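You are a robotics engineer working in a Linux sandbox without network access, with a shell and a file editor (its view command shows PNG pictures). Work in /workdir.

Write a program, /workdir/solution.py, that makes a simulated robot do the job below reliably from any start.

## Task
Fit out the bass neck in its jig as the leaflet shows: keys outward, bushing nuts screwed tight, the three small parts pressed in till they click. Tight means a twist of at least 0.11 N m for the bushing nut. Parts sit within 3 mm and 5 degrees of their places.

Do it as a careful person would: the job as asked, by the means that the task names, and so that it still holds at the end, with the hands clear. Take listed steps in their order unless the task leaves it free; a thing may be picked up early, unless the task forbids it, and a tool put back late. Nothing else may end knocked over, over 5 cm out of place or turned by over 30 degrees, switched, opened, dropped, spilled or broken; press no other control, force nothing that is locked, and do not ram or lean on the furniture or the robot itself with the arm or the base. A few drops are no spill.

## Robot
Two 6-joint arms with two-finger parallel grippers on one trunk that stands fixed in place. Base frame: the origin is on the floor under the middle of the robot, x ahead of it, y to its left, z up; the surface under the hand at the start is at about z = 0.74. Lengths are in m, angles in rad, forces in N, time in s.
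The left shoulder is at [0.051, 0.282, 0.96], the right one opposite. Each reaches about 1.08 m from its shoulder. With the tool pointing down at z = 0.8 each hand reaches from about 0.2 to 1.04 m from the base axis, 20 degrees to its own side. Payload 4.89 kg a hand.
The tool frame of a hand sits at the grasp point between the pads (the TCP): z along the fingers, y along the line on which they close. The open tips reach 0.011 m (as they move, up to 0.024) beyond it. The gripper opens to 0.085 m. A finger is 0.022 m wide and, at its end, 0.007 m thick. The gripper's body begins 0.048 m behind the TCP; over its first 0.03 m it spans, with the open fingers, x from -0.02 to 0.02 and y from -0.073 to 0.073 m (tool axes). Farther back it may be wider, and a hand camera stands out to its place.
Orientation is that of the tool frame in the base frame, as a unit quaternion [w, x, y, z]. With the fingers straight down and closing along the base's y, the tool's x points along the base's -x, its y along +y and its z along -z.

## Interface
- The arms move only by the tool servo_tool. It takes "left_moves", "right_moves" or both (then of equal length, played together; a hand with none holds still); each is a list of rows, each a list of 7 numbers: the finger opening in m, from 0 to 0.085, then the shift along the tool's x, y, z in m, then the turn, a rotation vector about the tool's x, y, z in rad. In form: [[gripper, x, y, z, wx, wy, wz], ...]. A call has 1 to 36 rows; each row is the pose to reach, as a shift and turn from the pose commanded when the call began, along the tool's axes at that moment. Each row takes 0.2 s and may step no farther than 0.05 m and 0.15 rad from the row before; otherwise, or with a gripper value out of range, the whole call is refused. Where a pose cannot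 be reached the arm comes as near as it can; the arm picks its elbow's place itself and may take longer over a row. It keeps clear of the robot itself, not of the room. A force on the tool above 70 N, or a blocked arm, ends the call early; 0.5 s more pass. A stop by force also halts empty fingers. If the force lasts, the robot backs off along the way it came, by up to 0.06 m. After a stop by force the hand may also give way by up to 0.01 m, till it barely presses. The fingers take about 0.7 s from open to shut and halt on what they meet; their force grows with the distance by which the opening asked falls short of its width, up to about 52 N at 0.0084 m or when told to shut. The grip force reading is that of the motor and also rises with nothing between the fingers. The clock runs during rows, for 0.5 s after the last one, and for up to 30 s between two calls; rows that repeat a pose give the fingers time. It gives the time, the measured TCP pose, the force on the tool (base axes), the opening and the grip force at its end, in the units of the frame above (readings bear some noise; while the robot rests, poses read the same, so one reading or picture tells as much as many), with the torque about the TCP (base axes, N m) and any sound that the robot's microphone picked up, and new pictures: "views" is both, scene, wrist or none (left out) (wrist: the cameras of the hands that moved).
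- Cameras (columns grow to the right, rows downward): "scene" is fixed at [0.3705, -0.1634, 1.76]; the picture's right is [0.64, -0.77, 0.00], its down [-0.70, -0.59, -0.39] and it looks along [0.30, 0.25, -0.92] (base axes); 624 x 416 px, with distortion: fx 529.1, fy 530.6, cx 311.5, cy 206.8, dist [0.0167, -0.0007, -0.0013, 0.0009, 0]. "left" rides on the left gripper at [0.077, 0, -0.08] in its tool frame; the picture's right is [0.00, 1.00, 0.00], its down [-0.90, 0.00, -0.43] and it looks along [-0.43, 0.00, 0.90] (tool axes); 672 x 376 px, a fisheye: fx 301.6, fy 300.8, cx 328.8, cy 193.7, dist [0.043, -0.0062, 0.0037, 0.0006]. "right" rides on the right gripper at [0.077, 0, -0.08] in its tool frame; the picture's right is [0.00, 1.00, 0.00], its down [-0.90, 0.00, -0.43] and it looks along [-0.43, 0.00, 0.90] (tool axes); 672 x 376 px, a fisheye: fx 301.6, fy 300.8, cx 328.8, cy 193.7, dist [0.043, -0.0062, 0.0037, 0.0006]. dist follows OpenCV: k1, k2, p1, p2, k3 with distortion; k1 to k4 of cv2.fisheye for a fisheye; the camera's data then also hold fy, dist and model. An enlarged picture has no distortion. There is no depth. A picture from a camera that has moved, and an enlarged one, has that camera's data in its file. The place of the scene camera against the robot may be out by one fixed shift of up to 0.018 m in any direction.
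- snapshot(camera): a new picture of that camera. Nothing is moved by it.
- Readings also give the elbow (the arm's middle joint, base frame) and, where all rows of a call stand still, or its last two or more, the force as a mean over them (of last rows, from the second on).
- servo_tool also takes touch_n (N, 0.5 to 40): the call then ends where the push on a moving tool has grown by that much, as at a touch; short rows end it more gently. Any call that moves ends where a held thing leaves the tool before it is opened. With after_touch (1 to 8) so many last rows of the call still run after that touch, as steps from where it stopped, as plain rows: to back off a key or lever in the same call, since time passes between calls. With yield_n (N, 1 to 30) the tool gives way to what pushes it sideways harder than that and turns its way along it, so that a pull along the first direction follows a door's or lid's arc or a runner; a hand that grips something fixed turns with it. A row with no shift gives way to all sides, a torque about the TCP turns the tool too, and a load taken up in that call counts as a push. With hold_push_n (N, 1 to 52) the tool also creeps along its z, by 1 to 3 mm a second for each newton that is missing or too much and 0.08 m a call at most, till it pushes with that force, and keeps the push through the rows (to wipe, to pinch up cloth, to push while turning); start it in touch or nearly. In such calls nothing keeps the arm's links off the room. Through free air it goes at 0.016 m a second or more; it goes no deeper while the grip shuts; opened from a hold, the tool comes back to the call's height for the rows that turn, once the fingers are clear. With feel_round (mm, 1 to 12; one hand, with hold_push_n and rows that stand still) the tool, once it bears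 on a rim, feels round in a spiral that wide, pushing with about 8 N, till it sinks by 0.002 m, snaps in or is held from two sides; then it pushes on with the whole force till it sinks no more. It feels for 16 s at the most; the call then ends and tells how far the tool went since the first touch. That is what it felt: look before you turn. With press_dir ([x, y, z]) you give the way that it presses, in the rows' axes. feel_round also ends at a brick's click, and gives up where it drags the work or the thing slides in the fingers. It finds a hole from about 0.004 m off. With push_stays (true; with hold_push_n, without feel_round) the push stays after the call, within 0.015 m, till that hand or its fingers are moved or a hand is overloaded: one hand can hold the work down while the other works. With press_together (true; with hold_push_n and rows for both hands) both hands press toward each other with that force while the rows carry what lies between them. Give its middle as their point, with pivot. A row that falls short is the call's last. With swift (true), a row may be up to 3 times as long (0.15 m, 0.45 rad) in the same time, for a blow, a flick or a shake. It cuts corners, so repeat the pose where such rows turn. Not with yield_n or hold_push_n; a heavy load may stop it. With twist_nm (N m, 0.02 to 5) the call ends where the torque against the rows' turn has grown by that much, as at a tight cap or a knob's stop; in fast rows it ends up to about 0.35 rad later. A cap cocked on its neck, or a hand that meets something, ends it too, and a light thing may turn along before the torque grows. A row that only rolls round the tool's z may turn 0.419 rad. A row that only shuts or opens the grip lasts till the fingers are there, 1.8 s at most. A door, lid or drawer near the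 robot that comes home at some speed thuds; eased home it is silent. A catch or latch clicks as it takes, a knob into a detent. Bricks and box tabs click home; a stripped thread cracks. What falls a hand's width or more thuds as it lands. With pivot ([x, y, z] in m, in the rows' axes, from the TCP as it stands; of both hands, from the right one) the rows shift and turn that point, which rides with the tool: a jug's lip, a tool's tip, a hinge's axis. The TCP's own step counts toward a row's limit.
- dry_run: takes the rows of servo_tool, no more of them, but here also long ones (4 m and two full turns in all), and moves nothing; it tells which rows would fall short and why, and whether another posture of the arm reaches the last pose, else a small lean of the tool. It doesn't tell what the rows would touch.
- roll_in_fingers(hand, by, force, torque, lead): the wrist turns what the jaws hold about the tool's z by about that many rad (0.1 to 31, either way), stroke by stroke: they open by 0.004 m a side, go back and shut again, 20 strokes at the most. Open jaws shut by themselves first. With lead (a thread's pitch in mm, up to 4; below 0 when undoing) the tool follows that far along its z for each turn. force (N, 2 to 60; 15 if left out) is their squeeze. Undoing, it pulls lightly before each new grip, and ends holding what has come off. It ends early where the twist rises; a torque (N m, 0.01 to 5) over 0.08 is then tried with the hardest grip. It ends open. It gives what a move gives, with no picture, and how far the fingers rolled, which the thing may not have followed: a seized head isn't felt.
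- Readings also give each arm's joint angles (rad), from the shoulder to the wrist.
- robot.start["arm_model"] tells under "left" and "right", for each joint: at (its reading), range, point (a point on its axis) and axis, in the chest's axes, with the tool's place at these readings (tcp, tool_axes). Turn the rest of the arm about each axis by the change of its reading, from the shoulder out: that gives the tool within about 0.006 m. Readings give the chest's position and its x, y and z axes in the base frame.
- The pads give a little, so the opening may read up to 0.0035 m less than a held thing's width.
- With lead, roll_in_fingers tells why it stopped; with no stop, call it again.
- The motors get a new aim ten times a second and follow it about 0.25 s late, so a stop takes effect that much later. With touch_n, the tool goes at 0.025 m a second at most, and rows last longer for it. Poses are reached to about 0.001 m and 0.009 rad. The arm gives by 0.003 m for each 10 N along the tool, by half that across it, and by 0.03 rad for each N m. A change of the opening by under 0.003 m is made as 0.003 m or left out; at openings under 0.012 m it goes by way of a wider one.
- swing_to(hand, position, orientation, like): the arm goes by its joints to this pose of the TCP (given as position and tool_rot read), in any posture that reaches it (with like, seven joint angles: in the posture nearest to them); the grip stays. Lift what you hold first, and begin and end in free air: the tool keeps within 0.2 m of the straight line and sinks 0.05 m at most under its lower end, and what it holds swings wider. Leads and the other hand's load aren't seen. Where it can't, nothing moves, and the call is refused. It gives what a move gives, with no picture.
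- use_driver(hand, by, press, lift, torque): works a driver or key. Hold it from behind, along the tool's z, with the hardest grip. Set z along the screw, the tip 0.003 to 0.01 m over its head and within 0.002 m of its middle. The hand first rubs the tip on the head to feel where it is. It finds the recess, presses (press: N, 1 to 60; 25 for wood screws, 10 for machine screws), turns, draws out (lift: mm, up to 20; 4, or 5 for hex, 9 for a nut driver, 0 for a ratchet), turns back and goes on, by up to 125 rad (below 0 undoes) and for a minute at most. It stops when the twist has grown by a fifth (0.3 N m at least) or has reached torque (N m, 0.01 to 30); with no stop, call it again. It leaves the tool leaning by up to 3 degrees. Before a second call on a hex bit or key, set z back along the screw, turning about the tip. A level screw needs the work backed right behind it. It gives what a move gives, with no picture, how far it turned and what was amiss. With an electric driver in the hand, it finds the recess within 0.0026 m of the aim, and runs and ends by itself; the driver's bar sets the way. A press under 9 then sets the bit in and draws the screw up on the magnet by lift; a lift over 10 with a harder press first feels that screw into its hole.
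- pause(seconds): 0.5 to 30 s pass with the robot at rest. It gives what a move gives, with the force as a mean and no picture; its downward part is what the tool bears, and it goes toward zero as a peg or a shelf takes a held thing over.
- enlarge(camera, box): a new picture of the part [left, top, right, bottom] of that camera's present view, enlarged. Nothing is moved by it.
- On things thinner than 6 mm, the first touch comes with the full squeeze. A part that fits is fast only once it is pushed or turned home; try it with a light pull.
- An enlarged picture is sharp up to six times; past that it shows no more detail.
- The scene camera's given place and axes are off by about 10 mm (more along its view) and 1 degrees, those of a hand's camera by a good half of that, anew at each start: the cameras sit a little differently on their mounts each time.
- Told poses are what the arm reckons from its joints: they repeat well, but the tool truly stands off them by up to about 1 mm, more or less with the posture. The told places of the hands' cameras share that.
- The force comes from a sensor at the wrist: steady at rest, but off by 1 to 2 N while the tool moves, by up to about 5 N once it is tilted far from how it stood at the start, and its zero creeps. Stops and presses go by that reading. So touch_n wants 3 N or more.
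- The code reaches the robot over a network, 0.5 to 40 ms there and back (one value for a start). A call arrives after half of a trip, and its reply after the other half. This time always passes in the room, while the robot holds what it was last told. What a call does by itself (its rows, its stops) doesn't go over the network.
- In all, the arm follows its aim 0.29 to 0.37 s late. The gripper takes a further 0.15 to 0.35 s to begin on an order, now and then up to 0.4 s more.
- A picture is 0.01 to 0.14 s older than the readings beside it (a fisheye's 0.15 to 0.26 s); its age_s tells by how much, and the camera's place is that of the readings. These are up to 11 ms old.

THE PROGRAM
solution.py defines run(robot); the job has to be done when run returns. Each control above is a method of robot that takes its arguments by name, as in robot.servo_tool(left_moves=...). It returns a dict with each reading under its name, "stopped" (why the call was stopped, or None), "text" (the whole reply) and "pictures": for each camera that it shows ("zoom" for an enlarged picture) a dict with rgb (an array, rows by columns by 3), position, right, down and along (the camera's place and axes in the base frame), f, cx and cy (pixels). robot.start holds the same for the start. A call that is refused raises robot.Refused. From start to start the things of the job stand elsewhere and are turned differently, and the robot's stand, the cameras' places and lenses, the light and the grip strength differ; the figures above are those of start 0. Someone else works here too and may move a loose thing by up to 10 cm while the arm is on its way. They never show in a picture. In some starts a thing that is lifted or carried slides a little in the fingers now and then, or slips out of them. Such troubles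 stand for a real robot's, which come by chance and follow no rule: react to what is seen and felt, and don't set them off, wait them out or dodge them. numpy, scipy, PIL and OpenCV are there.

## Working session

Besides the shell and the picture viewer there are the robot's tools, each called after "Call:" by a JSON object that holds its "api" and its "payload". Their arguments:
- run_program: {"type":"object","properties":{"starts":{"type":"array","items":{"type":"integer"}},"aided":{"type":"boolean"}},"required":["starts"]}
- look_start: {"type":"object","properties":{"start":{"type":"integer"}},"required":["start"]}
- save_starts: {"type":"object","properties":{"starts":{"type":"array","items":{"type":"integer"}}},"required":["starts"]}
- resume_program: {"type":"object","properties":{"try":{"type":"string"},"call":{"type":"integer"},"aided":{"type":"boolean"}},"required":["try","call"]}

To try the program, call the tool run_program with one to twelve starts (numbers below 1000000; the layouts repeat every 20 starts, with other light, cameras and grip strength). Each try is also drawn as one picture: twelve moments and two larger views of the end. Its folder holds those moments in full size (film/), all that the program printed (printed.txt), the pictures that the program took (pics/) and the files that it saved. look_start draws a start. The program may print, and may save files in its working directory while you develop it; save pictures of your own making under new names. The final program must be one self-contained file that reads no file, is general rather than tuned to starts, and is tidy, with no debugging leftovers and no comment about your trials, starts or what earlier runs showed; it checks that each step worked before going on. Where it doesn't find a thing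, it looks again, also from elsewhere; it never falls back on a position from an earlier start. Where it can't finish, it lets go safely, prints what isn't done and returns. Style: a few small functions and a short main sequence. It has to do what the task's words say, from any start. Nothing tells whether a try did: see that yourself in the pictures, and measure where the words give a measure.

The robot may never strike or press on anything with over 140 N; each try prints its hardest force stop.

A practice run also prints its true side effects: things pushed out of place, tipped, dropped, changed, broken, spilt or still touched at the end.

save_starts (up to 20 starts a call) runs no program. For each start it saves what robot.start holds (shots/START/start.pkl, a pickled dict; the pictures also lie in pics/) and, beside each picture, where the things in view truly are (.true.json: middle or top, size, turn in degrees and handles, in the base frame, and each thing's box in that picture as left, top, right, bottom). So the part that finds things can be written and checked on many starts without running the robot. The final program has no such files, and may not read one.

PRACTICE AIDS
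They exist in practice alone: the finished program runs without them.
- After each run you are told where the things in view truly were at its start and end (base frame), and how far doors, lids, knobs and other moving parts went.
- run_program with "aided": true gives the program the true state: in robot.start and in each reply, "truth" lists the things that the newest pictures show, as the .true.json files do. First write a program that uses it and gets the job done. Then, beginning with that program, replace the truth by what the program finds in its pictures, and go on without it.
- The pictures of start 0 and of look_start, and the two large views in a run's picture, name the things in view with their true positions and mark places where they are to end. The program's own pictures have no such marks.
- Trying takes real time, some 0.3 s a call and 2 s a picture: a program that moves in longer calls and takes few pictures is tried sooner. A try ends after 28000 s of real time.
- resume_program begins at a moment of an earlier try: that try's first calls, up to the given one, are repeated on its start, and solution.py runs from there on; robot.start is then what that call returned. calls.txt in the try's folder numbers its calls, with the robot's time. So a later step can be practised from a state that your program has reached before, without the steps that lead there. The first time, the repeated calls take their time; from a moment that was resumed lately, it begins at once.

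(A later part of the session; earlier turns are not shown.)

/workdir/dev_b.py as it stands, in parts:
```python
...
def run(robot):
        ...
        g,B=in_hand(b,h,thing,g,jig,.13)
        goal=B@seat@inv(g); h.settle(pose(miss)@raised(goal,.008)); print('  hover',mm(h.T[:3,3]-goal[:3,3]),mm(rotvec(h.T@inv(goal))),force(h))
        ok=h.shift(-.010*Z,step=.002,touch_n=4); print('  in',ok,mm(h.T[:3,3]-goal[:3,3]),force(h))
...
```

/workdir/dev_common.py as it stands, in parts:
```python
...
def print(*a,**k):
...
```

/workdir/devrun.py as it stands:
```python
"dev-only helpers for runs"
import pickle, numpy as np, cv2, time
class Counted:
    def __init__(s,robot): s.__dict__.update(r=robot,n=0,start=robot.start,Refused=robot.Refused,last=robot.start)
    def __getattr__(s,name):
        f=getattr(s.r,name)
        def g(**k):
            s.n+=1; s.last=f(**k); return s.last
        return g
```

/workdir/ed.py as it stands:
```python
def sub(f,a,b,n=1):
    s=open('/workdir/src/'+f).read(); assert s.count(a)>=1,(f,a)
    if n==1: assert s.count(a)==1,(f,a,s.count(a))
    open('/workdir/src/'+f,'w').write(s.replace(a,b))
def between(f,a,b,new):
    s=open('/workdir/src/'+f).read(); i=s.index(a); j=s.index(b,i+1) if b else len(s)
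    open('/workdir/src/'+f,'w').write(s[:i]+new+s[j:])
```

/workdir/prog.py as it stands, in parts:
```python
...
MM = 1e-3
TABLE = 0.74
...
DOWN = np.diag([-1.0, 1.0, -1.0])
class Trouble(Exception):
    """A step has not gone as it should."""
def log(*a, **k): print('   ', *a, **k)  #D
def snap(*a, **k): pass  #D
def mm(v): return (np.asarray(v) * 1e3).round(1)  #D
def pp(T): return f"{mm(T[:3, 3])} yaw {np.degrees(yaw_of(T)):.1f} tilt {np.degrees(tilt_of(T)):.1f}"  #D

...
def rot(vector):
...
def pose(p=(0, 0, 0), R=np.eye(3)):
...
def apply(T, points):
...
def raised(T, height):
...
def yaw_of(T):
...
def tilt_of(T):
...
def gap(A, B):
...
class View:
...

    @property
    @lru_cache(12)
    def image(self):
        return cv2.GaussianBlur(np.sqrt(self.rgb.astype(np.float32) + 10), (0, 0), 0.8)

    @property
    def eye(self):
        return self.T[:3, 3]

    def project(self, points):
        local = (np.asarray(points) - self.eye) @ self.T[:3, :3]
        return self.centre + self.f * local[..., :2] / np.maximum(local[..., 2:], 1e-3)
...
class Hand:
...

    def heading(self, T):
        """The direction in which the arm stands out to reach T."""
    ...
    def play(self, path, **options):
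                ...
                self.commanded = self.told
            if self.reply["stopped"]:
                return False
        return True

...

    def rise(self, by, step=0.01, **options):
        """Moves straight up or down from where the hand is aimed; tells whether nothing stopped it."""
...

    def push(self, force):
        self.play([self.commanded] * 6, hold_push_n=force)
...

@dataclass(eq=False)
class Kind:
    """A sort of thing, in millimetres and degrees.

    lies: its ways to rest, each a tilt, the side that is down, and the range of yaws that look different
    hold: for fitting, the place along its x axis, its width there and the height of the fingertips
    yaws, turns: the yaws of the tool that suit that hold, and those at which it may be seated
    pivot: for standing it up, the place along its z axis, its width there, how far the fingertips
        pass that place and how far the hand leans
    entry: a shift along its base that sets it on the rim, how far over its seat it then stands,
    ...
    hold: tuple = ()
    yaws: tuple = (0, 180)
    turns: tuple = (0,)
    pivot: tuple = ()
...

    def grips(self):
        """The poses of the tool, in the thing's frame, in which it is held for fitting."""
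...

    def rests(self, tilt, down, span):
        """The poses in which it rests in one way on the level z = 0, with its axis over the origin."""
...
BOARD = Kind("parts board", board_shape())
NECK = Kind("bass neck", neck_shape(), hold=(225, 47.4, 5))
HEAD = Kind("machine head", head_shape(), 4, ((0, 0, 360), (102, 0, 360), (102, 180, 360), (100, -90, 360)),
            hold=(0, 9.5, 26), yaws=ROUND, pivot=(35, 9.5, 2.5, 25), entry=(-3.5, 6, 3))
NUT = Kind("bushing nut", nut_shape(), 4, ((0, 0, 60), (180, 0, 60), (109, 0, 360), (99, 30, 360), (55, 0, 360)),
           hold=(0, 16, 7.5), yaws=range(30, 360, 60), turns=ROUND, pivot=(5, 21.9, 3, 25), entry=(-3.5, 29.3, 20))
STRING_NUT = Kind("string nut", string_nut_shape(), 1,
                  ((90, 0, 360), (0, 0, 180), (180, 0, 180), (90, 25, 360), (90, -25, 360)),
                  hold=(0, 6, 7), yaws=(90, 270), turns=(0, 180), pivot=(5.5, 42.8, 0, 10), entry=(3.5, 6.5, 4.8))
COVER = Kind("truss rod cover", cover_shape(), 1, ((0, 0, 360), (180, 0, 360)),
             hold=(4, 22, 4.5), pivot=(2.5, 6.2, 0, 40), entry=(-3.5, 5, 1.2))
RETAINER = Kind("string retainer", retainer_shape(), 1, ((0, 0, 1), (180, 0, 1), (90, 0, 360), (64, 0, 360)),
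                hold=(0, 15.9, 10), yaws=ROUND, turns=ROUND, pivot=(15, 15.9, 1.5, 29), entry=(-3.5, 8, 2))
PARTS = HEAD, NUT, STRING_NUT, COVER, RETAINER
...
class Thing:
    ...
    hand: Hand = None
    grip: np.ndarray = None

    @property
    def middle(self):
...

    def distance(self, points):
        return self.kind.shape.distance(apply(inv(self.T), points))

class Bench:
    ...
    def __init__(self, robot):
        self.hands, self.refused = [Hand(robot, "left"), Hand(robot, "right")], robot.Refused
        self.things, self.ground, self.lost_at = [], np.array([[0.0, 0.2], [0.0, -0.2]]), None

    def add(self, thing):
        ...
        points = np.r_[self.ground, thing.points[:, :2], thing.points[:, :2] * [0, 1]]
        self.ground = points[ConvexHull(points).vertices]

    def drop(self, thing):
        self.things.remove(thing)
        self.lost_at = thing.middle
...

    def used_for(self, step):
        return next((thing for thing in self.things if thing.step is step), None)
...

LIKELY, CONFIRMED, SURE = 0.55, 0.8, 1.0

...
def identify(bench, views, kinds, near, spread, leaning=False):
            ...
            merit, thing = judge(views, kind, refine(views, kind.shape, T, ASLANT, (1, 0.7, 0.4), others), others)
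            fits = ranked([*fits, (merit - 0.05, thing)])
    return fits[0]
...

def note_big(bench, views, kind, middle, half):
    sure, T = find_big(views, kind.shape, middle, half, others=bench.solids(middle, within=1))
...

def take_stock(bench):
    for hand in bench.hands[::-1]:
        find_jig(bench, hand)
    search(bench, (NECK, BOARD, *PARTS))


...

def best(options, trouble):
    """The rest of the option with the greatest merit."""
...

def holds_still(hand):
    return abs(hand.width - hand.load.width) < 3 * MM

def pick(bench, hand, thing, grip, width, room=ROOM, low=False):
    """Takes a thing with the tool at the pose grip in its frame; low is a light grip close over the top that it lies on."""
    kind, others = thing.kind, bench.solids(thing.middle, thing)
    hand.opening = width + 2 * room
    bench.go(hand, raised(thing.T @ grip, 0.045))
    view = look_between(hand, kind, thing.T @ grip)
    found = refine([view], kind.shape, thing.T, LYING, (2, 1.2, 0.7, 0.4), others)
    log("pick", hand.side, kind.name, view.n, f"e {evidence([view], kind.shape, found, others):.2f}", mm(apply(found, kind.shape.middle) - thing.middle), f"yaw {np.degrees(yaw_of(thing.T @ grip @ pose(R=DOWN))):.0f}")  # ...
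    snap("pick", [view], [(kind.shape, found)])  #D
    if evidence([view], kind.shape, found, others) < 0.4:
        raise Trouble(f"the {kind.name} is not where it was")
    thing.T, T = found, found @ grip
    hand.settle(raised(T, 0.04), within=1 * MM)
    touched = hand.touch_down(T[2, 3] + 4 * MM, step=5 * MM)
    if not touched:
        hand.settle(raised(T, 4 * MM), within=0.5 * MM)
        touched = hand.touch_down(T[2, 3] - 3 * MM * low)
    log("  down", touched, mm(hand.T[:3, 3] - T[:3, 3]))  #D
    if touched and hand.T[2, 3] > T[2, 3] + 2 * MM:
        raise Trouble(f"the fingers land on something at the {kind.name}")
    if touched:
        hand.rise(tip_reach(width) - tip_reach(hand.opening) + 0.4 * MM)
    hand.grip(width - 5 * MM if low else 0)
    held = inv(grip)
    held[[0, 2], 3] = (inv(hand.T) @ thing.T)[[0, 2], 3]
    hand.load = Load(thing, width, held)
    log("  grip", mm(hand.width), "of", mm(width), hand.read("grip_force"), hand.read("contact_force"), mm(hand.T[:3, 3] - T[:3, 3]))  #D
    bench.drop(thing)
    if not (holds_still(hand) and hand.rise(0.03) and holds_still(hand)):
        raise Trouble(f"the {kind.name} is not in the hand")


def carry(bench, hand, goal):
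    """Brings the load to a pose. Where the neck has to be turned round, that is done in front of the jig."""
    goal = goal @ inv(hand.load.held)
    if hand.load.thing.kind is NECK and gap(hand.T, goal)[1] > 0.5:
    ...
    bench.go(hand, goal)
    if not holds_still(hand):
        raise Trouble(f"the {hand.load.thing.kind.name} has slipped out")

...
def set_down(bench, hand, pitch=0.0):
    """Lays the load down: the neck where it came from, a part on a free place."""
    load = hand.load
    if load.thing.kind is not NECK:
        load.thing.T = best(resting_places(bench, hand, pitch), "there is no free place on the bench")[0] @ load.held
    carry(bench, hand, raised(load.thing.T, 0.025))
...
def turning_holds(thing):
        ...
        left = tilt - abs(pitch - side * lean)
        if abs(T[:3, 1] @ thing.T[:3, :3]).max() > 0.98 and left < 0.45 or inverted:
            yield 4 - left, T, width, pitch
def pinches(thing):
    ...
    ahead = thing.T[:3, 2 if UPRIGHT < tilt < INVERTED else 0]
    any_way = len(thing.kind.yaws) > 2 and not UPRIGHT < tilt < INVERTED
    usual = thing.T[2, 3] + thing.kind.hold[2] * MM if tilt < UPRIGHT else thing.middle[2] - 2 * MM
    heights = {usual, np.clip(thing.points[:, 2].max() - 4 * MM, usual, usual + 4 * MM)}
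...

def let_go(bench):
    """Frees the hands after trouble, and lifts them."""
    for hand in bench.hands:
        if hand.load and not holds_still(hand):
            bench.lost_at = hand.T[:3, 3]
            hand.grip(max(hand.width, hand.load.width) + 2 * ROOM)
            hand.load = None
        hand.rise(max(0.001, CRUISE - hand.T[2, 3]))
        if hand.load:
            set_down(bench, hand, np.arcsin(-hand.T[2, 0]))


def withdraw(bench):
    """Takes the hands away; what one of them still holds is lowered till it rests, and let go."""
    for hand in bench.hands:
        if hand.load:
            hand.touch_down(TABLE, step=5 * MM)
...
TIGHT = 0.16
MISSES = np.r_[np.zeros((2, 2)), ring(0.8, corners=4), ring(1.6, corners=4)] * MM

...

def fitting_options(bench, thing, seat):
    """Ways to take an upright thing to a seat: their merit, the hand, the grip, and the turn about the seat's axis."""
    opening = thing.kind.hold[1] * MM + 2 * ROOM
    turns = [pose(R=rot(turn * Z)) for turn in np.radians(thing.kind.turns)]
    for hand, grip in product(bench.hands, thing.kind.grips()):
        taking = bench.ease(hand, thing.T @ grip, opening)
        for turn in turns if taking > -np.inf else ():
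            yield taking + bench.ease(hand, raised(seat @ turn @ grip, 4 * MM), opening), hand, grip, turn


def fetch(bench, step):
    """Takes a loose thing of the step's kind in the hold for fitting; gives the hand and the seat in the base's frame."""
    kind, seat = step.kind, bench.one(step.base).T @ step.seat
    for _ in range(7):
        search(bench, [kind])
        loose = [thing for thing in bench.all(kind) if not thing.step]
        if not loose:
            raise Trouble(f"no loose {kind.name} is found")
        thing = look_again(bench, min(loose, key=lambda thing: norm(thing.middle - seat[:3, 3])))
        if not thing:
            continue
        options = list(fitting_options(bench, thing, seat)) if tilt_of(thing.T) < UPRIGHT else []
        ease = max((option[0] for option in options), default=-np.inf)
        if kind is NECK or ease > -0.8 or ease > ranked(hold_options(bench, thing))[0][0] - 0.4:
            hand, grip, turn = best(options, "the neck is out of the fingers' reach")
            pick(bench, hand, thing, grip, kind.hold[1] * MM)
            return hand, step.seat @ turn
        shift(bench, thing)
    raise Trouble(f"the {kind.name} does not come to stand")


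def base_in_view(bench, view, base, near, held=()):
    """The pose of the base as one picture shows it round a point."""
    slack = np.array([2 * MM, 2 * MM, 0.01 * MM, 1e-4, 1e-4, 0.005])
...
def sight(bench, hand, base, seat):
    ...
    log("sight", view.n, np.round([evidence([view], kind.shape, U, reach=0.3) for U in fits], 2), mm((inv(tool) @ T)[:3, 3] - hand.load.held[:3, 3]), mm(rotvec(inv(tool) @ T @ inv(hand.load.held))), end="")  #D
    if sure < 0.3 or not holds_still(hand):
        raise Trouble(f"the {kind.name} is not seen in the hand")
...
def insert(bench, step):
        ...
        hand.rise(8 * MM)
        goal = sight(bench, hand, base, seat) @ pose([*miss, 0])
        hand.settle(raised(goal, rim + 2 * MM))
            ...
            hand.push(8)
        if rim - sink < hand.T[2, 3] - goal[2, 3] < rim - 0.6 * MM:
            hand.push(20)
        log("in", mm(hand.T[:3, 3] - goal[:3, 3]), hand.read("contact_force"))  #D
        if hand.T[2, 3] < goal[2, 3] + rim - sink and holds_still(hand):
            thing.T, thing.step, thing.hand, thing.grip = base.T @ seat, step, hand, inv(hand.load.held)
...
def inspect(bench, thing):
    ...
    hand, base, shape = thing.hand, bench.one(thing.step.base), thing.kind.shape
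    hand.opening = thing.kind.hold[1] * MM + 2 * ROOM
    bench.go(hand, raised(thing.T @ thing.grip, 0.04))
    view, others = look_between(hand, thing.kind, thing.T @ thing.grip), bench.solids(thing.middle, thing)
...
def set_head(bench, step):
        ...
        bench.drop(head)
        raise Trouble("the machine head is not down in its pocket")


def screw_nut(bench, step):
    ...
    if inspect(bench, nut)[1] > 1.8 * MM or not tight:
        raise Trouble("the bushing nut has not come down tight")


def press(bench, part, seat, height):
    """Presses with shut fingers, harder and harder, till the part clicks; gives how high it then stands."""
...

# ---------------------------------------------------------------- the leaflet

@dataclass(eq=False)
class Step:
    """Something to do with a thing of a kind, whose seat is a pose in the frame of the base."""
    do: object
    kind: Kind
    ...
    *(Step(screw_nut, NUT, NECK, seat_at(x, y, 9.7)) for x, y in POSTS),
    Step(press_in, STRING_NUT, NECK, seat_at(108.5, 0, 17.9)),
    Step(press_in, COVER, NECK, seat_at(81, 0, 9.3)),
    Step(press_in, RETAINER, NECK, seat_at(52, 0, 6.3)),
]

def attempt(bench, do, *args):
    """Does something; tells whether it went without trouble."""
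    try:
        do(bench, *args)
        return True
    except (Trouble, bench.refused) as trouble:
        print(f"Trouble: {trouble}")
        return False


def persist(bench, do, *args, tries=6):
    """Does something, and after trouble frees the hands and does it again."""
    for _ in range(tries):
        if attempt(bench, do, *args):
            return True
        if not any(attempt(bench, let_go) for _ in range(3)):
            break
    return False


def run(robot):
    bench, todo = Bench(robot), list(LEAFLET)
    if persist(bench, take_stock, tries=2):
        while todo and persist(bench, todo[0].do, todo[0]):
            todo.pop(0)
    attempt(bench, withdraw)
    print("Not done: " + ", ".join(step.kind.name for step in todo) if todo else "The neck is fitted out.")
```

```bash
cd /workdir && python3 - <<'E'
from ed import *
sub('g_survey.py','(merit - 0.05, thing)','(merit - 0.12, thing)')
sub('g_survey.py','LIKELY, CONFIRMED, SURE = 0.55, 0.8, 1.0','LIKELY, CONFIRMED, SURE = 0.55, 0.78, 1.0')
between('g_survey.py','def note_big(','def take_stock(','''def find_neck_and_board(bench, views, kinds, middle, half):
    for kind in missing(bench, kinds):
        terms, others = (views, kind.shape, middle + 0.005 * Z, half), bench.solids(middle, within=1)
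        sure, T = find_big(*terms, others=others)
        log("big", kind.name, f"{sure:.2f}", pp(T))  #D
        if kind is NECK and sure < 0.7:
            sure, T = ranked([(sure, T), find_aslant(*terms, others)])[0]
        if sure > 0.55:
            bench.add(Thing(kind, T))


def find_parts(bench, views, kinds, middle, half):
    """Examines the spots that look much like a missing part, and then those that look a little like one."""
    def worth_a_look(near):
        parts = [thing for thing in bench.things if thing.kind in PARTS]
        return missing(bench, kinds) and all(t.distance([[*near[:2], t.middle[2]]]) > 6 * MM for t in parts)

    def look_closer(guess):
        examine(bench, sorted(missing(bench, kinds), key=lambda kind: kind is not guess.kind), guess.core)

    doubts = []
    for near in filter(worth_a_look, spots(bench, views, middle, half)):
        merit, guess = identify(bench, views, missing(bench, kinds), near, 0.02)
        if merit > LIKELY: log("spot", f"{merit:.2f}", guess.kind.name, pp(guess.T))  #D
        if merit > 0.85:
            look_closer(guess)
        elif merit > LIKELY:
            doubts.append((merit, guess))
    for _, guess in ranked(doubts)[:10]:
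        if worth_a_look(guess.core):
            look_closer(guess)


def search(bench, kinds):
    """Looks for what is missing: round the place of the last loss, then all over the bench, from three sides."""
    middle = bench.one(JIG).T[:3, 3] + [-0.03, -0.14, 0.01]
    areas = [(middle, np.array([0.3, 0.5]), yaw) for yaw in (0, 0.6, -0.6)]
    if bench.lost_at is not None and NECK not in missing(bench, kinds):
        areas.insert(0, (np.r_[bench.lost_at[:2], middle[2]], np.array([0.15, 0.15]), 0))
    for middle, half, yaw in areas:
        views = survey(bench, middle, half, yaw) if missing(bench, kinds) else []
        if views:
            log("survey", len(views), [v.n for v in views[:1]])  #D
            find_neck_and_board(bench, views, [kind for kind in kinds if kind not in PARTS], middle, half + 0.06)
            find_parts(bench, views, [kind for kind in kinds if kind in PARTS], middle, half + 0.03)


''')
sub('g_survey.py','''    search(bench, (NECK, BOARD, *PARTS))
''','''    search(bench, (NECK, BOARD, *PARTS))
''')
# hand
sub('d_hand.py','''    def heading(self, T):''','''    @property
    def holds(self):
        return self.width > self.opening + 2.5 * MM

    def heading(self, T):''')
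sub('d_hand.py','''            if self.reply["stopped"]:
                return False
''','''            if self.load and "left the tool" in str(self.reply["stopped"]):
                raise Trouble(f"the {self.load.thing.kind.name} has slipped out")
            if self.reply["stopped"]:
                return False
''')
between('d_hand.py','    def rise(','    def push(','''    def rise(self, by, step=0.01, up=Z, **options):
        """Moves up or down from where the hand is aimed; tells whether nothing stopped it."""
        count = int(np.ceil(abs(by) / step + 1e-9))
        return self.play([pose(up * by * (k + 1) / count) @ self.commanded for k in range(count)], **options)

    def touch_down(self, height, step=1.5 * MM, force=4, up=Z):
        """Goes down to a height; tells whether the hand met something on the way."""
        return not self.rise(height - self.T[2, 3], step, up, touch_n=force)

''')
# kinds
sub('f_bench.py','''    hold: for fitting, the place along its x axis, its width there and the height of the fingertips
    yaws, turns: the yaws of the tool that suit that hold, and those at which it may be seated
''','''    hold: for fitting, its width between the pads and the height of the fingertips
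    places, yaws: the places along its x axis that suit that hold, the best first, and the yaws of the tool
    turns: the yaws at which it may be seated
''')
sub('f_bench.py','''    yaws: tuple = (0, 180)
''','''    places: tuple = (0,)
    yaws: tuple = (0, 180)
''')
between('f_bench.py','    def grips(self):','    def rests(','''    @property
    def is_round(self):
        return len(self.yaws) > 2

    def grips(self):
        """The poses of the tool, in the thing's frame, in which it is held for fitting, with their merits."""
        width, tips = np.multiply(self.hold, MM)
        for place, yaw in product(self.places, self.yaws):
            yield -0.02 * abs(place - self.places[0]), tool_pose([place * MM, 0, tips + tip_reach(width)], np.radians(yaw))

''')
sub('f_bench.py','hold=(225, 47.4, 5))','hold=(47.4, 5), places=(225, 205, 245, 185, 265))')
sub('f_bench.py','hold=(0, 9.5, 26)','hold=(9.5, 26)'); sub('f_bench.py','hold=(0, 16, 7.5)','hold=(16, 7.5)'); sub('f_bench.py','hold=(0, 6, 7)','hold=(6, 7)')
sub('f_bench.py','hold=(4, 22, 4.5)','hold=(22, 4.5), places=(4,)'); sub('f_bench.py','hold=(0, 15.9, 10)','hold=(15.9, 10)')
sub('f_bench.py','entry=(3.5, 6.5, 4.8)','entry=(3.5, 6.4, 5)')
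sub('f_bench.py','''    grip: np.ndarray = None
''','''    grip: np.ndarray = None
    done: bool = False
''')
sub('f_bench.py','''    def distance(self, points):
        return self.kind''','''    @property
    def on_table(self):
        return self.T[2, 3] < TABLE + 4 * MM and tilt_of(self.T) < 0.04

    def distance(self, points):
        return self.kind''')
sub('f_bench.py','''        self.things, self.ground, self.lost_at = [], np.array([[0.0, 0.2], [0.0, -0.2]]), None
''','''        self.things, self.ground = [], np.array([[0.0, 0.2], [0.0, -0.2]])
        self.lost_at = self.neck_place = None
''')
sub('f_bench.py','''        self.ground = points[ConvexHull(points).vertices]
''','''        self.ground = points[ConvexHull(points).vertices]
        if thing.kind is NECK and self.neck_place is None:
            self.neck_place = thing.T
''')
sub('f_bench.py','''    def used_for(self, step):''','''    def loose(self, kinds):
        return [thing for thing in self.things if thing.kind in kinds and not thing.step]

    def used_for(self, step):''')
# handling
between('h_handle.py','@dataclass\nclass Load','def best(','''@dataclass
class Load:
    """A held thing, its width and its pose in the tool's frame."""
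    thing: Thing
    width: float
    held: np.ndarray


''')
between('h_handle.py','def holds_still(','def carry(','''def pick(bench, hand, thing, grip, width, room=ROOM, low=False):
    """Takes a thing with the tool at the pose grip in its frame; low is a light grip close over the top that it lies on."""
    kind, others = thing.kind, bench.solids(thing.middle, thing)
    hand.opening = width + 2 * room
    across = (thing.T @ grip)[:3, 1]
    up = (Z - across[2] * across) / (1 - across[2] ** 2)
    bench.go(hand, pose(0.045 * up) @ thing.T @ grip)
    view = look_between(hand, kind, thing.T @ grip)
    found = refine([view], kind.shape, thing.T, LYING, (2, 1.2, 0.7, 0.4), others)
    log("pick", hand.side, kind.name, view.n, f"e {evidence([view], kind.shape, found, others):.2f}", mm(apply(found, kind.shape.middle) - thing.middle), f"yaw {np.degrees(yaw_of(thing.T @ grip @ pose(R=DOWN))):.0f}")  #D
    snap("pick", [view], [(kind.shape, found)])  #D
    if evidence([view], kind.shape, found, others) < 0.35:
        raise Trouble(f"the {kind.name} is not where it was")
    thing.T, T = found, found @ grip
    hand.settle(pose(0.04 * up) @ T, within=1 * MM)
    touched = hand.touch_down(T[2, 3] + 4 * MM, step=5 * MM, up=up)
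    if not touched:
        hand.settle(pose(4 * MM * up) @ T, within=0.5 * MM)
        touched = hand.touch_down(T[2, 3] - 3 * MM * low, up=up)
    log("  down", touched, mm(hand.T[:3, 3] - T[:3, 3]))  #D
    if touched and hand.T[2, 3] > T[2, 3] + 2 * MM:
        raise Trouble(f"the fingers land on something at the {kind.name}")
    if touched:
        hand.rise(tip_reach(width) - tip_reach(hand.opening) + 0.4 * MM)
    hand.grip(width - 5 * MM if low else 0)
    held = inv(grip)
    held[[0, 2], 3] = (inv(hand.T) @ thing.T)[[0, 2], 3]
    hand.load = Load(thing, max(hand.width, width), held)
    log("  grip", mm(hand.width), "of", mm(width), hand.read("grip_force"), hand.read("contact_force"), mm(hand.T[:3, 3] - T[:3, 3]))  #D
    bench.drop(thing)
    if not (hand.holds and hand.rise(0.03) and hand.holds):
        raise Trouble(f"the {kind.name} is not in the hand")


''')
sub('h_handle.py','''    if not holds_still(hand):
        raise Trouble(f"the {hand.load''','''    if not hand.holds:
        raise Trouble(f"the {hand.load''')
sub('h_handle.py','''    """Lays the load down: the neck where it came from, a part on a free place."""
    load = hand.load
    if load.thing.kind is not NECK:
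''','''    """Lays the load down: the neck where it was first found, a part on a free place."""
    load = hand.load
    if load.thing.kind is NECK:
        load.thing.T = bench.neck_place
    else:
''')
sub('h_handle.py','''        if abs(T[:3, 1] @ thing.T[:3, :3]).max() > 0.98 and left < 0.45 or inverted:''','''        if (thing.kind.is_round or abs(T[:3, 1] @ thing.T[:3, 1]) > 0.98) and left < 0.45 or inverted:''')
sub('h_handle.py','len(thing.kind.yaws) > 2 and','thing.kind.is_round and')
sub('h_handle.py','thing.kind.hold[2] * MM','thing.kind.hold[1] * MM')
between('h_handle.py','def let_go(','def withdraw(','''def let_go(bench):
    """Frees the hands after trouble, and lifts them. A neck that has fallen may have scattered the loose parts."""
    for hand in bench.hands:
        if hand.load:
            hand.grip(hand.opening)
        if hand.load and not hand.holds:
            for thing in bench.loose(PARTS) if hand.load.thing.kind is NECK else ():
                bench.drop(thing)
            bench.lost_at, width, hand.load = hand.T[:3, 3], hand.load.width, None
            hand.grip(width + 2 * ROOM)
        hand.rise(max(0.001, CRUISE - hand.T[2, 3]))
        if hand.load:
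            set_down(bench, hand, np.arcsin(-hand.T[2, 0]))


''')
# fitting
sub('i_fit.py','MISSES = np.r_[np.zeros((2, 2)), ring(0.8, corners=4), ring(1.6, corners=4)] * MM','MISSES = [size * MM * np.array([*signs, 0]) for size in (0, 0.6, 1.2) for signs in ((1, 1), (-1, -1), (1, -1), (-1, 1))][2:]')
between('i_fit.py','def fitting_options(','def base_in_view(','''def fitting_options(bench, thing, seat):
    """Ways to take an upright thing to a seat: their merit, the hand, the grip, and the turn about the seat's axis."""
    opening = thing.kind.hold[0] * MM + 2 * ROOM
    turns = [pose(R=rot(turn * Z)) for turn in np.radians(thing.kind.turns)]
    for hand, (worth, grip) in product(bench.hands, thing.kind.grips()):
        worth += bench.ease(hand, thing.T @ grip, opening)
        for turn in turns if worth > -np.inf else ():
            yield worth + bench.ease(hand, raised(seat @ turn @ grip, 4 * MM), opening), hand, grip, turn


def fetch(bench, step):
    """Takes a loose thing of the step's kind in the hold for fitting; gives the hand and the seat in the base's frame."""
    kind, seat = step.kind, bench.one(step.base).T @ step.seat
    for _ in range(7):
        search(bench, [kind])
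        if not bench.loose([kind]):
            raise Trouble(f"no loose {kind.name} is found")
        thing = look_again(bench, min(bench.loose([kind]), key=lambda thing: norm(thing.middle - seat[:3, 3])))
        if not thing:
            continue
        options = list(fitting_options(bench, thing, seat)) if kind is NECK or tilt_of(thing.T) < UPRIGHT else []
        ease = max((option[0] for option in options), default=-np.inf)
        if kind is NECK or ease > -0.8 or ease > ranked(hold_options(bench, thing))[0][0] - 0.4:
            hand, grip, turn = best(options, "the neck is out of the fingers' reach")
            pick(bench, hand, thing, grip, kind.hold[0] * MM)
            if abs(hand.width - kind.hold[0] * MM) > 3 * MM:
                raise Trouble(f"the {kind.name} sits askew in the fingers")
            return hand, step.seat @ turn
        shift(bench, thing)
    raise Trouble(f"the {kind.name} does not come to stand")


''')
sub('i_fit.py','if sure < 0.3 or not holds_still(hand):','if sure < 0.3 or not hand.holds:')
sub('i_fit.py','pose([*miss, 0])','pose(miss)',2)
sub('i_fit.py','''        if rim - sink < hand.T[2, 3] - goal[2, 3] < rim - 0.6 * MM:
            hand.push(20)
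''','')
sub('i_fit.py','''if hand.T[2, 3] < goal[2, 3] + rim - sink and holds_still(hand):''','''if hand.T[2, 3] < goal[2, 3] + rim - sink and hand.holds or "snap" in hand.heard:''')
sub('i_fit.py','hand.opening = thing.kind.hold[1] * MM + 2 * ROOM\n    bench.go','hand.opening = thing.kind.hold[0] * MM + 2 * ROOM\n    bench.go')
sub('i_fit.py','''        raise Trouble("the machine head is not down in its pocket")
''','''        raise Trouble("the machine head is not down in its pocket")
    head.done = True
''')
sub('i_fit.py','''        raise Trouble("the bushing nut has not come down tight")
''','''        raise Trouble("the bushing nut has not come down tight")
    nut.done = True
''')
between('i_fit.py','def press(','# ---------------------------------------------------------------- the leaflet','''def press(part, seat, height):
    """Presses with shut fingers, harder and harder, till the part clicks."""
    hand, top = part.hand, apply(seat, part.kind.shape.points[:, 2].max() * Z)
    home = pose(top + tip_reach(0) * Z, (seat @ part.grip)[:3, :3])
    hand.grip(0)
    hand.settle(raised(home, max(height, 0) + 6 * MM))
    hand.touch_down(home[2, 3] - 2 * MM)
    for force in (20, 35, 52, 52):
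        if "snap" not in hand.heard:
            hand.push(force)
            log("push", force, mm(hand.T[:3, 3] - home[:3, 3]), hand.read("contact_force"))  #D
    hand.rise(0.03)


def press_in(bench, step):
    part = bench.used_for(step) or insert(bench, step)
    if "snap" not in part.hand.heard:
        press(part, *inspect(bench, part))
    if inspect(bench, part)[1] > 3 * MM or "snap" not in part.hand.heard:
        raise Trouble(f"the {step.kind.name} has not clicked home")
    part.done = True


def heads_stand(bench):
    """Tells whether the machine heads are all seen in their pockets, and forgets those that are not."""
    views = look_round(bench, apply(bench.one(JIG).T, 0.04 * Z), 0.22)
    for head in bench.all(HEAD):
        others = bench.solids(head.middle, head)
        T = refine(views, HEAD.shape, head.T, RESTING, (1.5, 1, 0.6), others)
        log("head", f"{evidence(views, HEAD.shape, T, others):.2f}", pp(inv(head.T) @ T), [v.n for v in views])  #D
        if evidence(views, HEAD.shape, T, others) < 0.35 or gap(T, head.T)[0] > 3 * MM:
            bench.drop(head)
    return not missing(bench, [HEAD])


def clear_way(bench, neck):
    """Shifts the loose parts that the neck, once it is laid, would rest on or keep the fingers from."""
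    for _ in range(8):
        near = [thing for thing in bench.loose(PARTS) if neck.distance([thing.middle]) < 0.06]
        bench.things.append(neck)
        blocked = [t for t in near if neck.distance(t.points).min() < 4 * MM or ranked(hold_options(bench, t))[0][0] < -0.6]
        bench.things.remove(neck)
        if not blocked:
            return True
        thing = look_again(bench, blocked[0])
        if thing and not bench.one(NECK).on_table and ranked(hold_options(bench, thing))[0][0] < -0.6:
            return False
        if thing:
            shift(bench, thing)
        search(bench, PARTS)
    return False


def lower_neck(bench, hand, step):
    """Brings the holes of the neck down over the posts."""
    jig = bench.one(JIG)
    carry(bench, hand, raised(jig.T @ step.seat, 0.08))
    for miss in MISSES:
        hand.move(raised(sight(bench, hand, jig, step.seat), 0.05), step=0.02, rest=2)
        log("  load", hand.read("contact_force"), hand.read("wrist_torque"))  #D
        goal = sight(bench, hand, jig, step.seat) @ pose(2 * miss)
        hand.settle(raised(goal, 0.045))
        hand.touch_down(goal[2, 3] - 3 * MM, step=4 * MM, force=6)
        log("neck in", mm(hand.T[:3, 3] - goal[:3, 3]), hand.read("contact_force"), hand.read("wrist_torque"))  #D
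        if hand.T[2, 3] < goal[2, 3] + 4 * MM:
            return release(hand)
        hand.rise(goal[2, 3] + 0.07 - hand.T[2, 3])
    raise Trouble("the neck does not go over the posts")


def lay_neck(bench, step):
    seat = bench.one(JIG).T @ step.seat
    search(bench, (NECK, *PARTS))
    if missing(bench, [NECK]):
        raise Trouble("the neck is not found")
    if not (heads_stand(bench) and clear_way(bench, Thing(NECK, seat))) or missing(bench, PARTS):
        if not bench.one(NECK).on_table:
            set_down(bench, fetch(bench, step)[0])
        raise Trouble("the jig is not ready for the neck")
    lower_neck(bench, fetch(bench, step)[0], step)
    bench.add(Thing(NECK, seat))
    neck = look_again(bench, bench.one(NECK))
    if not neck or gap(neck.T, seat)[0] > 2.5 * MM or gap(neck.T, seat)[1] > 0.02 or not heads_stand(bench):
        raise Trouble("the neck does not lie in its place")
    neck.T, neck.step, neck.done = pose([*neck.T[:2, 3], seat[2, 3]], rot(yaw_of(neck.T) * Z)), step, True


''')
sub('i_fit.py','seat_at(108.5, 0, 17.9)','seat_at(108.5, 0, 18.2)'); sub('i_fit.py','seat_at(81, 0, 9.3)','seat_at(81, 0, 10.2)'); sub('i_fit.py','seat_at(52, 0, 6.3)','seat_at(52, 0, 7)')
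between('i_fit.py','def attempt(',None,'''def attempt(bench, do, *args):
    """Does something; tells whether it went without trouble."""
    try:
        do(bench, *args)
        return True
    except (Trouble, bench.refused) as trouble:
        print(f"Trouble: {trouble}")
        return False


def to_do(bench):
    return [step for step in LEAFLET if not any(thing.step is step and thing.done for thing in bench.things)]


def work(bench):
    """Takes the first step that is not done; after trouble, frees the hands and takes it again."""
    taken = []
    while to_do(bench) and taken.count(to_do(bench)[0]) < TRIES:
        step = to_do(bench)[0]
        taken.append(step)
        log("\\n-- step", LEAFLET.index(step), step.kind.name)  #D
        if not attempt(bench, step.do, step) and not any(attempt(bench, let_go) for _ in range(3)):
            break
        checkpoint(bench)  #D


def run(robot):
    bench = Bench(robot)
    if attempt(bench, take_stock) or attempt(bench, take_stock):
        work(bench)
    attempt(bench, withdraw)
    left = [step.kind.name for step in to_do(bench)]
    print("Not done: " + ", ".join(left) if left else "The neck is fitted out.")
''')
sub('i_fit.py','''# ---------------------------------------------------------------- the leaflet

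''','''# ---------------------------------------------------------------- the leaflet

TRIES = 10


''')
sub('a_geometry.py','def snap(*a, **k): pass  #D\n','def snap(*a, **k): pass  #D\ndef checkpoint(*a, **k): pass  #D\n')
E
python3 build.py; python3 -m pyflakes prog.py 2>/dev/null || python3 -c "import prog"; grep -n "holds_still\|hold\[" prog.py
```

```text
1215:    usual = thing.T[2, 3] + thing.kind.hold[1] * MM if tilt < UPRIGHT else thing.middle[2] - 2 * MM
1285:    opening = thing.kind.hold[0] * MM + 2 * ROOM
1307:            pick(bench, hand, thing, grip, kind.hold[0] * MM)
1308:            if abs(hand.width - kind.hold[0] * MM) > 3 * MM:
1379:    hand.opening = thing.kind.hold[0] * MM + 2 * ROOM
```

```bash
cd /workdir && ls && wc -l src/* && cat build.py mk.sh dev_common.py ed.py pr.sh
```

```text
__pycache__
build.py
dev_a.py
dev_b.py
dev_c.py
dev_collect.py
dev_common.py
dev_d.py
dev_e.py
dev_f.py
dev_g.py
dev_h.py
dev_i.py
dev_tail.py
devlib.py
devrun.py
dv.py
ed.py
eng.py
exd.py
ld0.py
mk.sh
montage.py
mot.py
pics
pr.sh
prog.py
runs
shots
solution.py
src
start0
stats.py
t1.py
t10.py
t11.py
t12.py
t13.py
t14.py
t15.py
t16.py
t17.py
t18.py
t19.py
t2.py
t20.py
t21.py
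t22.py
t3.py
t4.py
t5.py
t5b.py
t6.py
t7.py
t8.py
t9.py
tmp
   89 src/a_geometry.py
  176 src/b_shapes.py
  191 src/c_vision.py
  182 src/d_hand.py
   83 src/e_jig.py
  184 src/f_bench.py
  176 src/g_survey.py
  180 src/h_handle.py
  305 src/i_fit.py
 1566 total
import glob,sys
src=''.join(open(f).read() for f in sorted(glob.glob('/workdir/src/[a-y]_*.py'))).rstrip()+'\n'
open('/workdir/prog.py','w').write(src)
if len(sys.argv)>1:
    if sys.argv[1]=='final': out=''.join(l for l in src.splitlines(True) if not l.rstrip().endswith('#D'))
    else: out=src+'\n\n'+open(sys.argv[1]).read()
    open('/workdir/solution.py','w').write(out)
#!/bin/bash
# usage: mk.sh "args of dev_run"
cd /workdir; printf 'exec(open("/workdir/dev_common.py").read())\ndef run(robot): dev_run(robot,%s)\n' "$1" > dev_tail.py; python3 build.py dev_tail.py; python3 -c "import prog"
import sys, pickle, time, json, os; sys.path.insert(0,'/workdir')
from devrun import Counted
from dv import sheet, draw, cut
cv2.setNumThreads(1)
KINDS={k.name:k for k in (JIG,BOARD,NECK,*PARTS)}
def save_state(b,done):
    n=b.hands[0].robot.n
    pickle.dump(dict(done=done,n=n,ground=b.ground,lost_at=b.lost_at,start=START[0],hands=[{k:v for k,v in h.__dict__.items() if k not in('robot','load','reply')}|dict(reply={k:v for k,v in h.reply.items() if k not in('pictures','truth')}) for h in b.hands],
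        things=[(t.kind.name,t.T,t.step and LEAFLET.index(t.step),t.hand and b.hands.index(t.hand),t.grip) for t in b.things]),open(f'state{done:02d}.pkl','wb'))
    print(f'== state {done} at call {n}, real {time.time()-T0:.0f} s, cpu {time.process_time():.0f} s',flush=True)
def load_state(robot,path):
    d=pickle.load(open(f'/workdir/runs/{path}.pkl','rb')); b=Bench.__new__(Bench); b.hands=[]; robot.start=START[0]=d['start']; robot.n=d['n']
    for q in d['hands']:
        h=Hand.__new__(Hand); h.__dict__.update(q); h.robot=robot; h.load=None; b.hands.append(h)
    b.things=[Thing(KINDS[n],T,None if s is None else LEAFLET[s],None if h is None else b.hands[h],g) for n,T,s,h,g in d['things']]
    b.ground,b.lost_at,b.refused=d['ground'],d['lost_at'],robot.Refused
    return b,d['done']
START=[None]; T0=time.time()
def snap(name,views,items,others=()):
    for v in views: cv2.imwrite(f'd{v.n:03d}_{name}.jpg',draw(v,items,others=others)[...,::-1])
LOG=open('log.txt','w'); _print=print
def log(*a,**k): _print('   ',*a,**k,file=LOG,flush=True)
def print(*a,**k):
    k.pop('flush',0); _print(*a,**k,file=LOG,flush=True)
    if not str(a[0]).startswith(('--','==')): _print(*a,**k,flush=True)
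REC=[]
_look=Hand.look
def _rec(self,target,span):
    v=_look(self,target,span); v.side=self.side
    cv2.imwrite(f'v{len(REC):03d}.png',v.rgb[...,::-1],[cv2.IMWRITE_PNG_COMPRESSION,1])
    REC.append(dict(f=v.f,centre=v.centre,told_tool=v.told_tool,on_tool=v.on_tool,width=self.width,world=self.world,mount=self.mount,side=self.side,target=np.array(target),span=span,call=self.robot.n))
    v.n=len(REC)-1; pickle.dump(REC,open('views.pkl','wb')); return v
Hand.look=_rec
def only_put(bench,step):
    inspect(bench,bench.used_for(step) or insert(bench,step))
def dev_run(robot,resume=None,steps=range(12),roll=(5,6,7,8)):
    robot=Counted(robot)
    for k,s in enumerate(LEAFLET):
        if s.kind is NUT and k not in roll: s.do=only_put
    if isinstance(resume,dict): resume=resume[robot.start['key']]
    if resume: b,done=load_state(robot,resume); ok=True
    else:
        START[0]={k:v for k,v in robot.start.items() if k!='truth'}
        b,done=Bench(robot),0; ok=persist(b,take_stock,tries=2); save_state(b,0)
    for k in steps:
        if k<done or not ok: continue
        print('-- step',k,LEAFLET[k].kind.name,flush=True); ok=persist(b,LEAFLET[k].do,LEAFLET[k])
        if ok: save_state(b,k+1)
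    attempt(b,withdraw)
    print('RESULT','ok' if ok else 'NOT DONE')
def sub(f,a,b,n=1):
    s=open('/workdir/src/'+f).read(); assert s.count(a)>=1,(f,a)
    if n==1: assert s.count(a)==1,(f,a,s.count(a))
    open('/workdir/src/'+f,'w').write(s.replace(a,b))
def between(f,a,b,new):
    s=open('/workdir/src/'+f).read(); i=s.index(a); j=s.index(b,i+1) if b else len(s)
    open('/workdir/src/'+f,'w').write(s[:i]+new+s[j:])
#!/bin/bash
# compact view of a run's log: pr.sh run [from-pattern]
sed -e 's/\[ stopped in row [0-9]* ([a-z]* hand): the force on the tool changed.*/[touch]/' -e 's/np.float64(\([-0-9.]*\))/\1/g' /workdir/runs/$1/log.txt | grep -v '^ *\[touch\]$' | sed -n "/${2:-.}/,\$p" | cut -c1-${3:-200}
```

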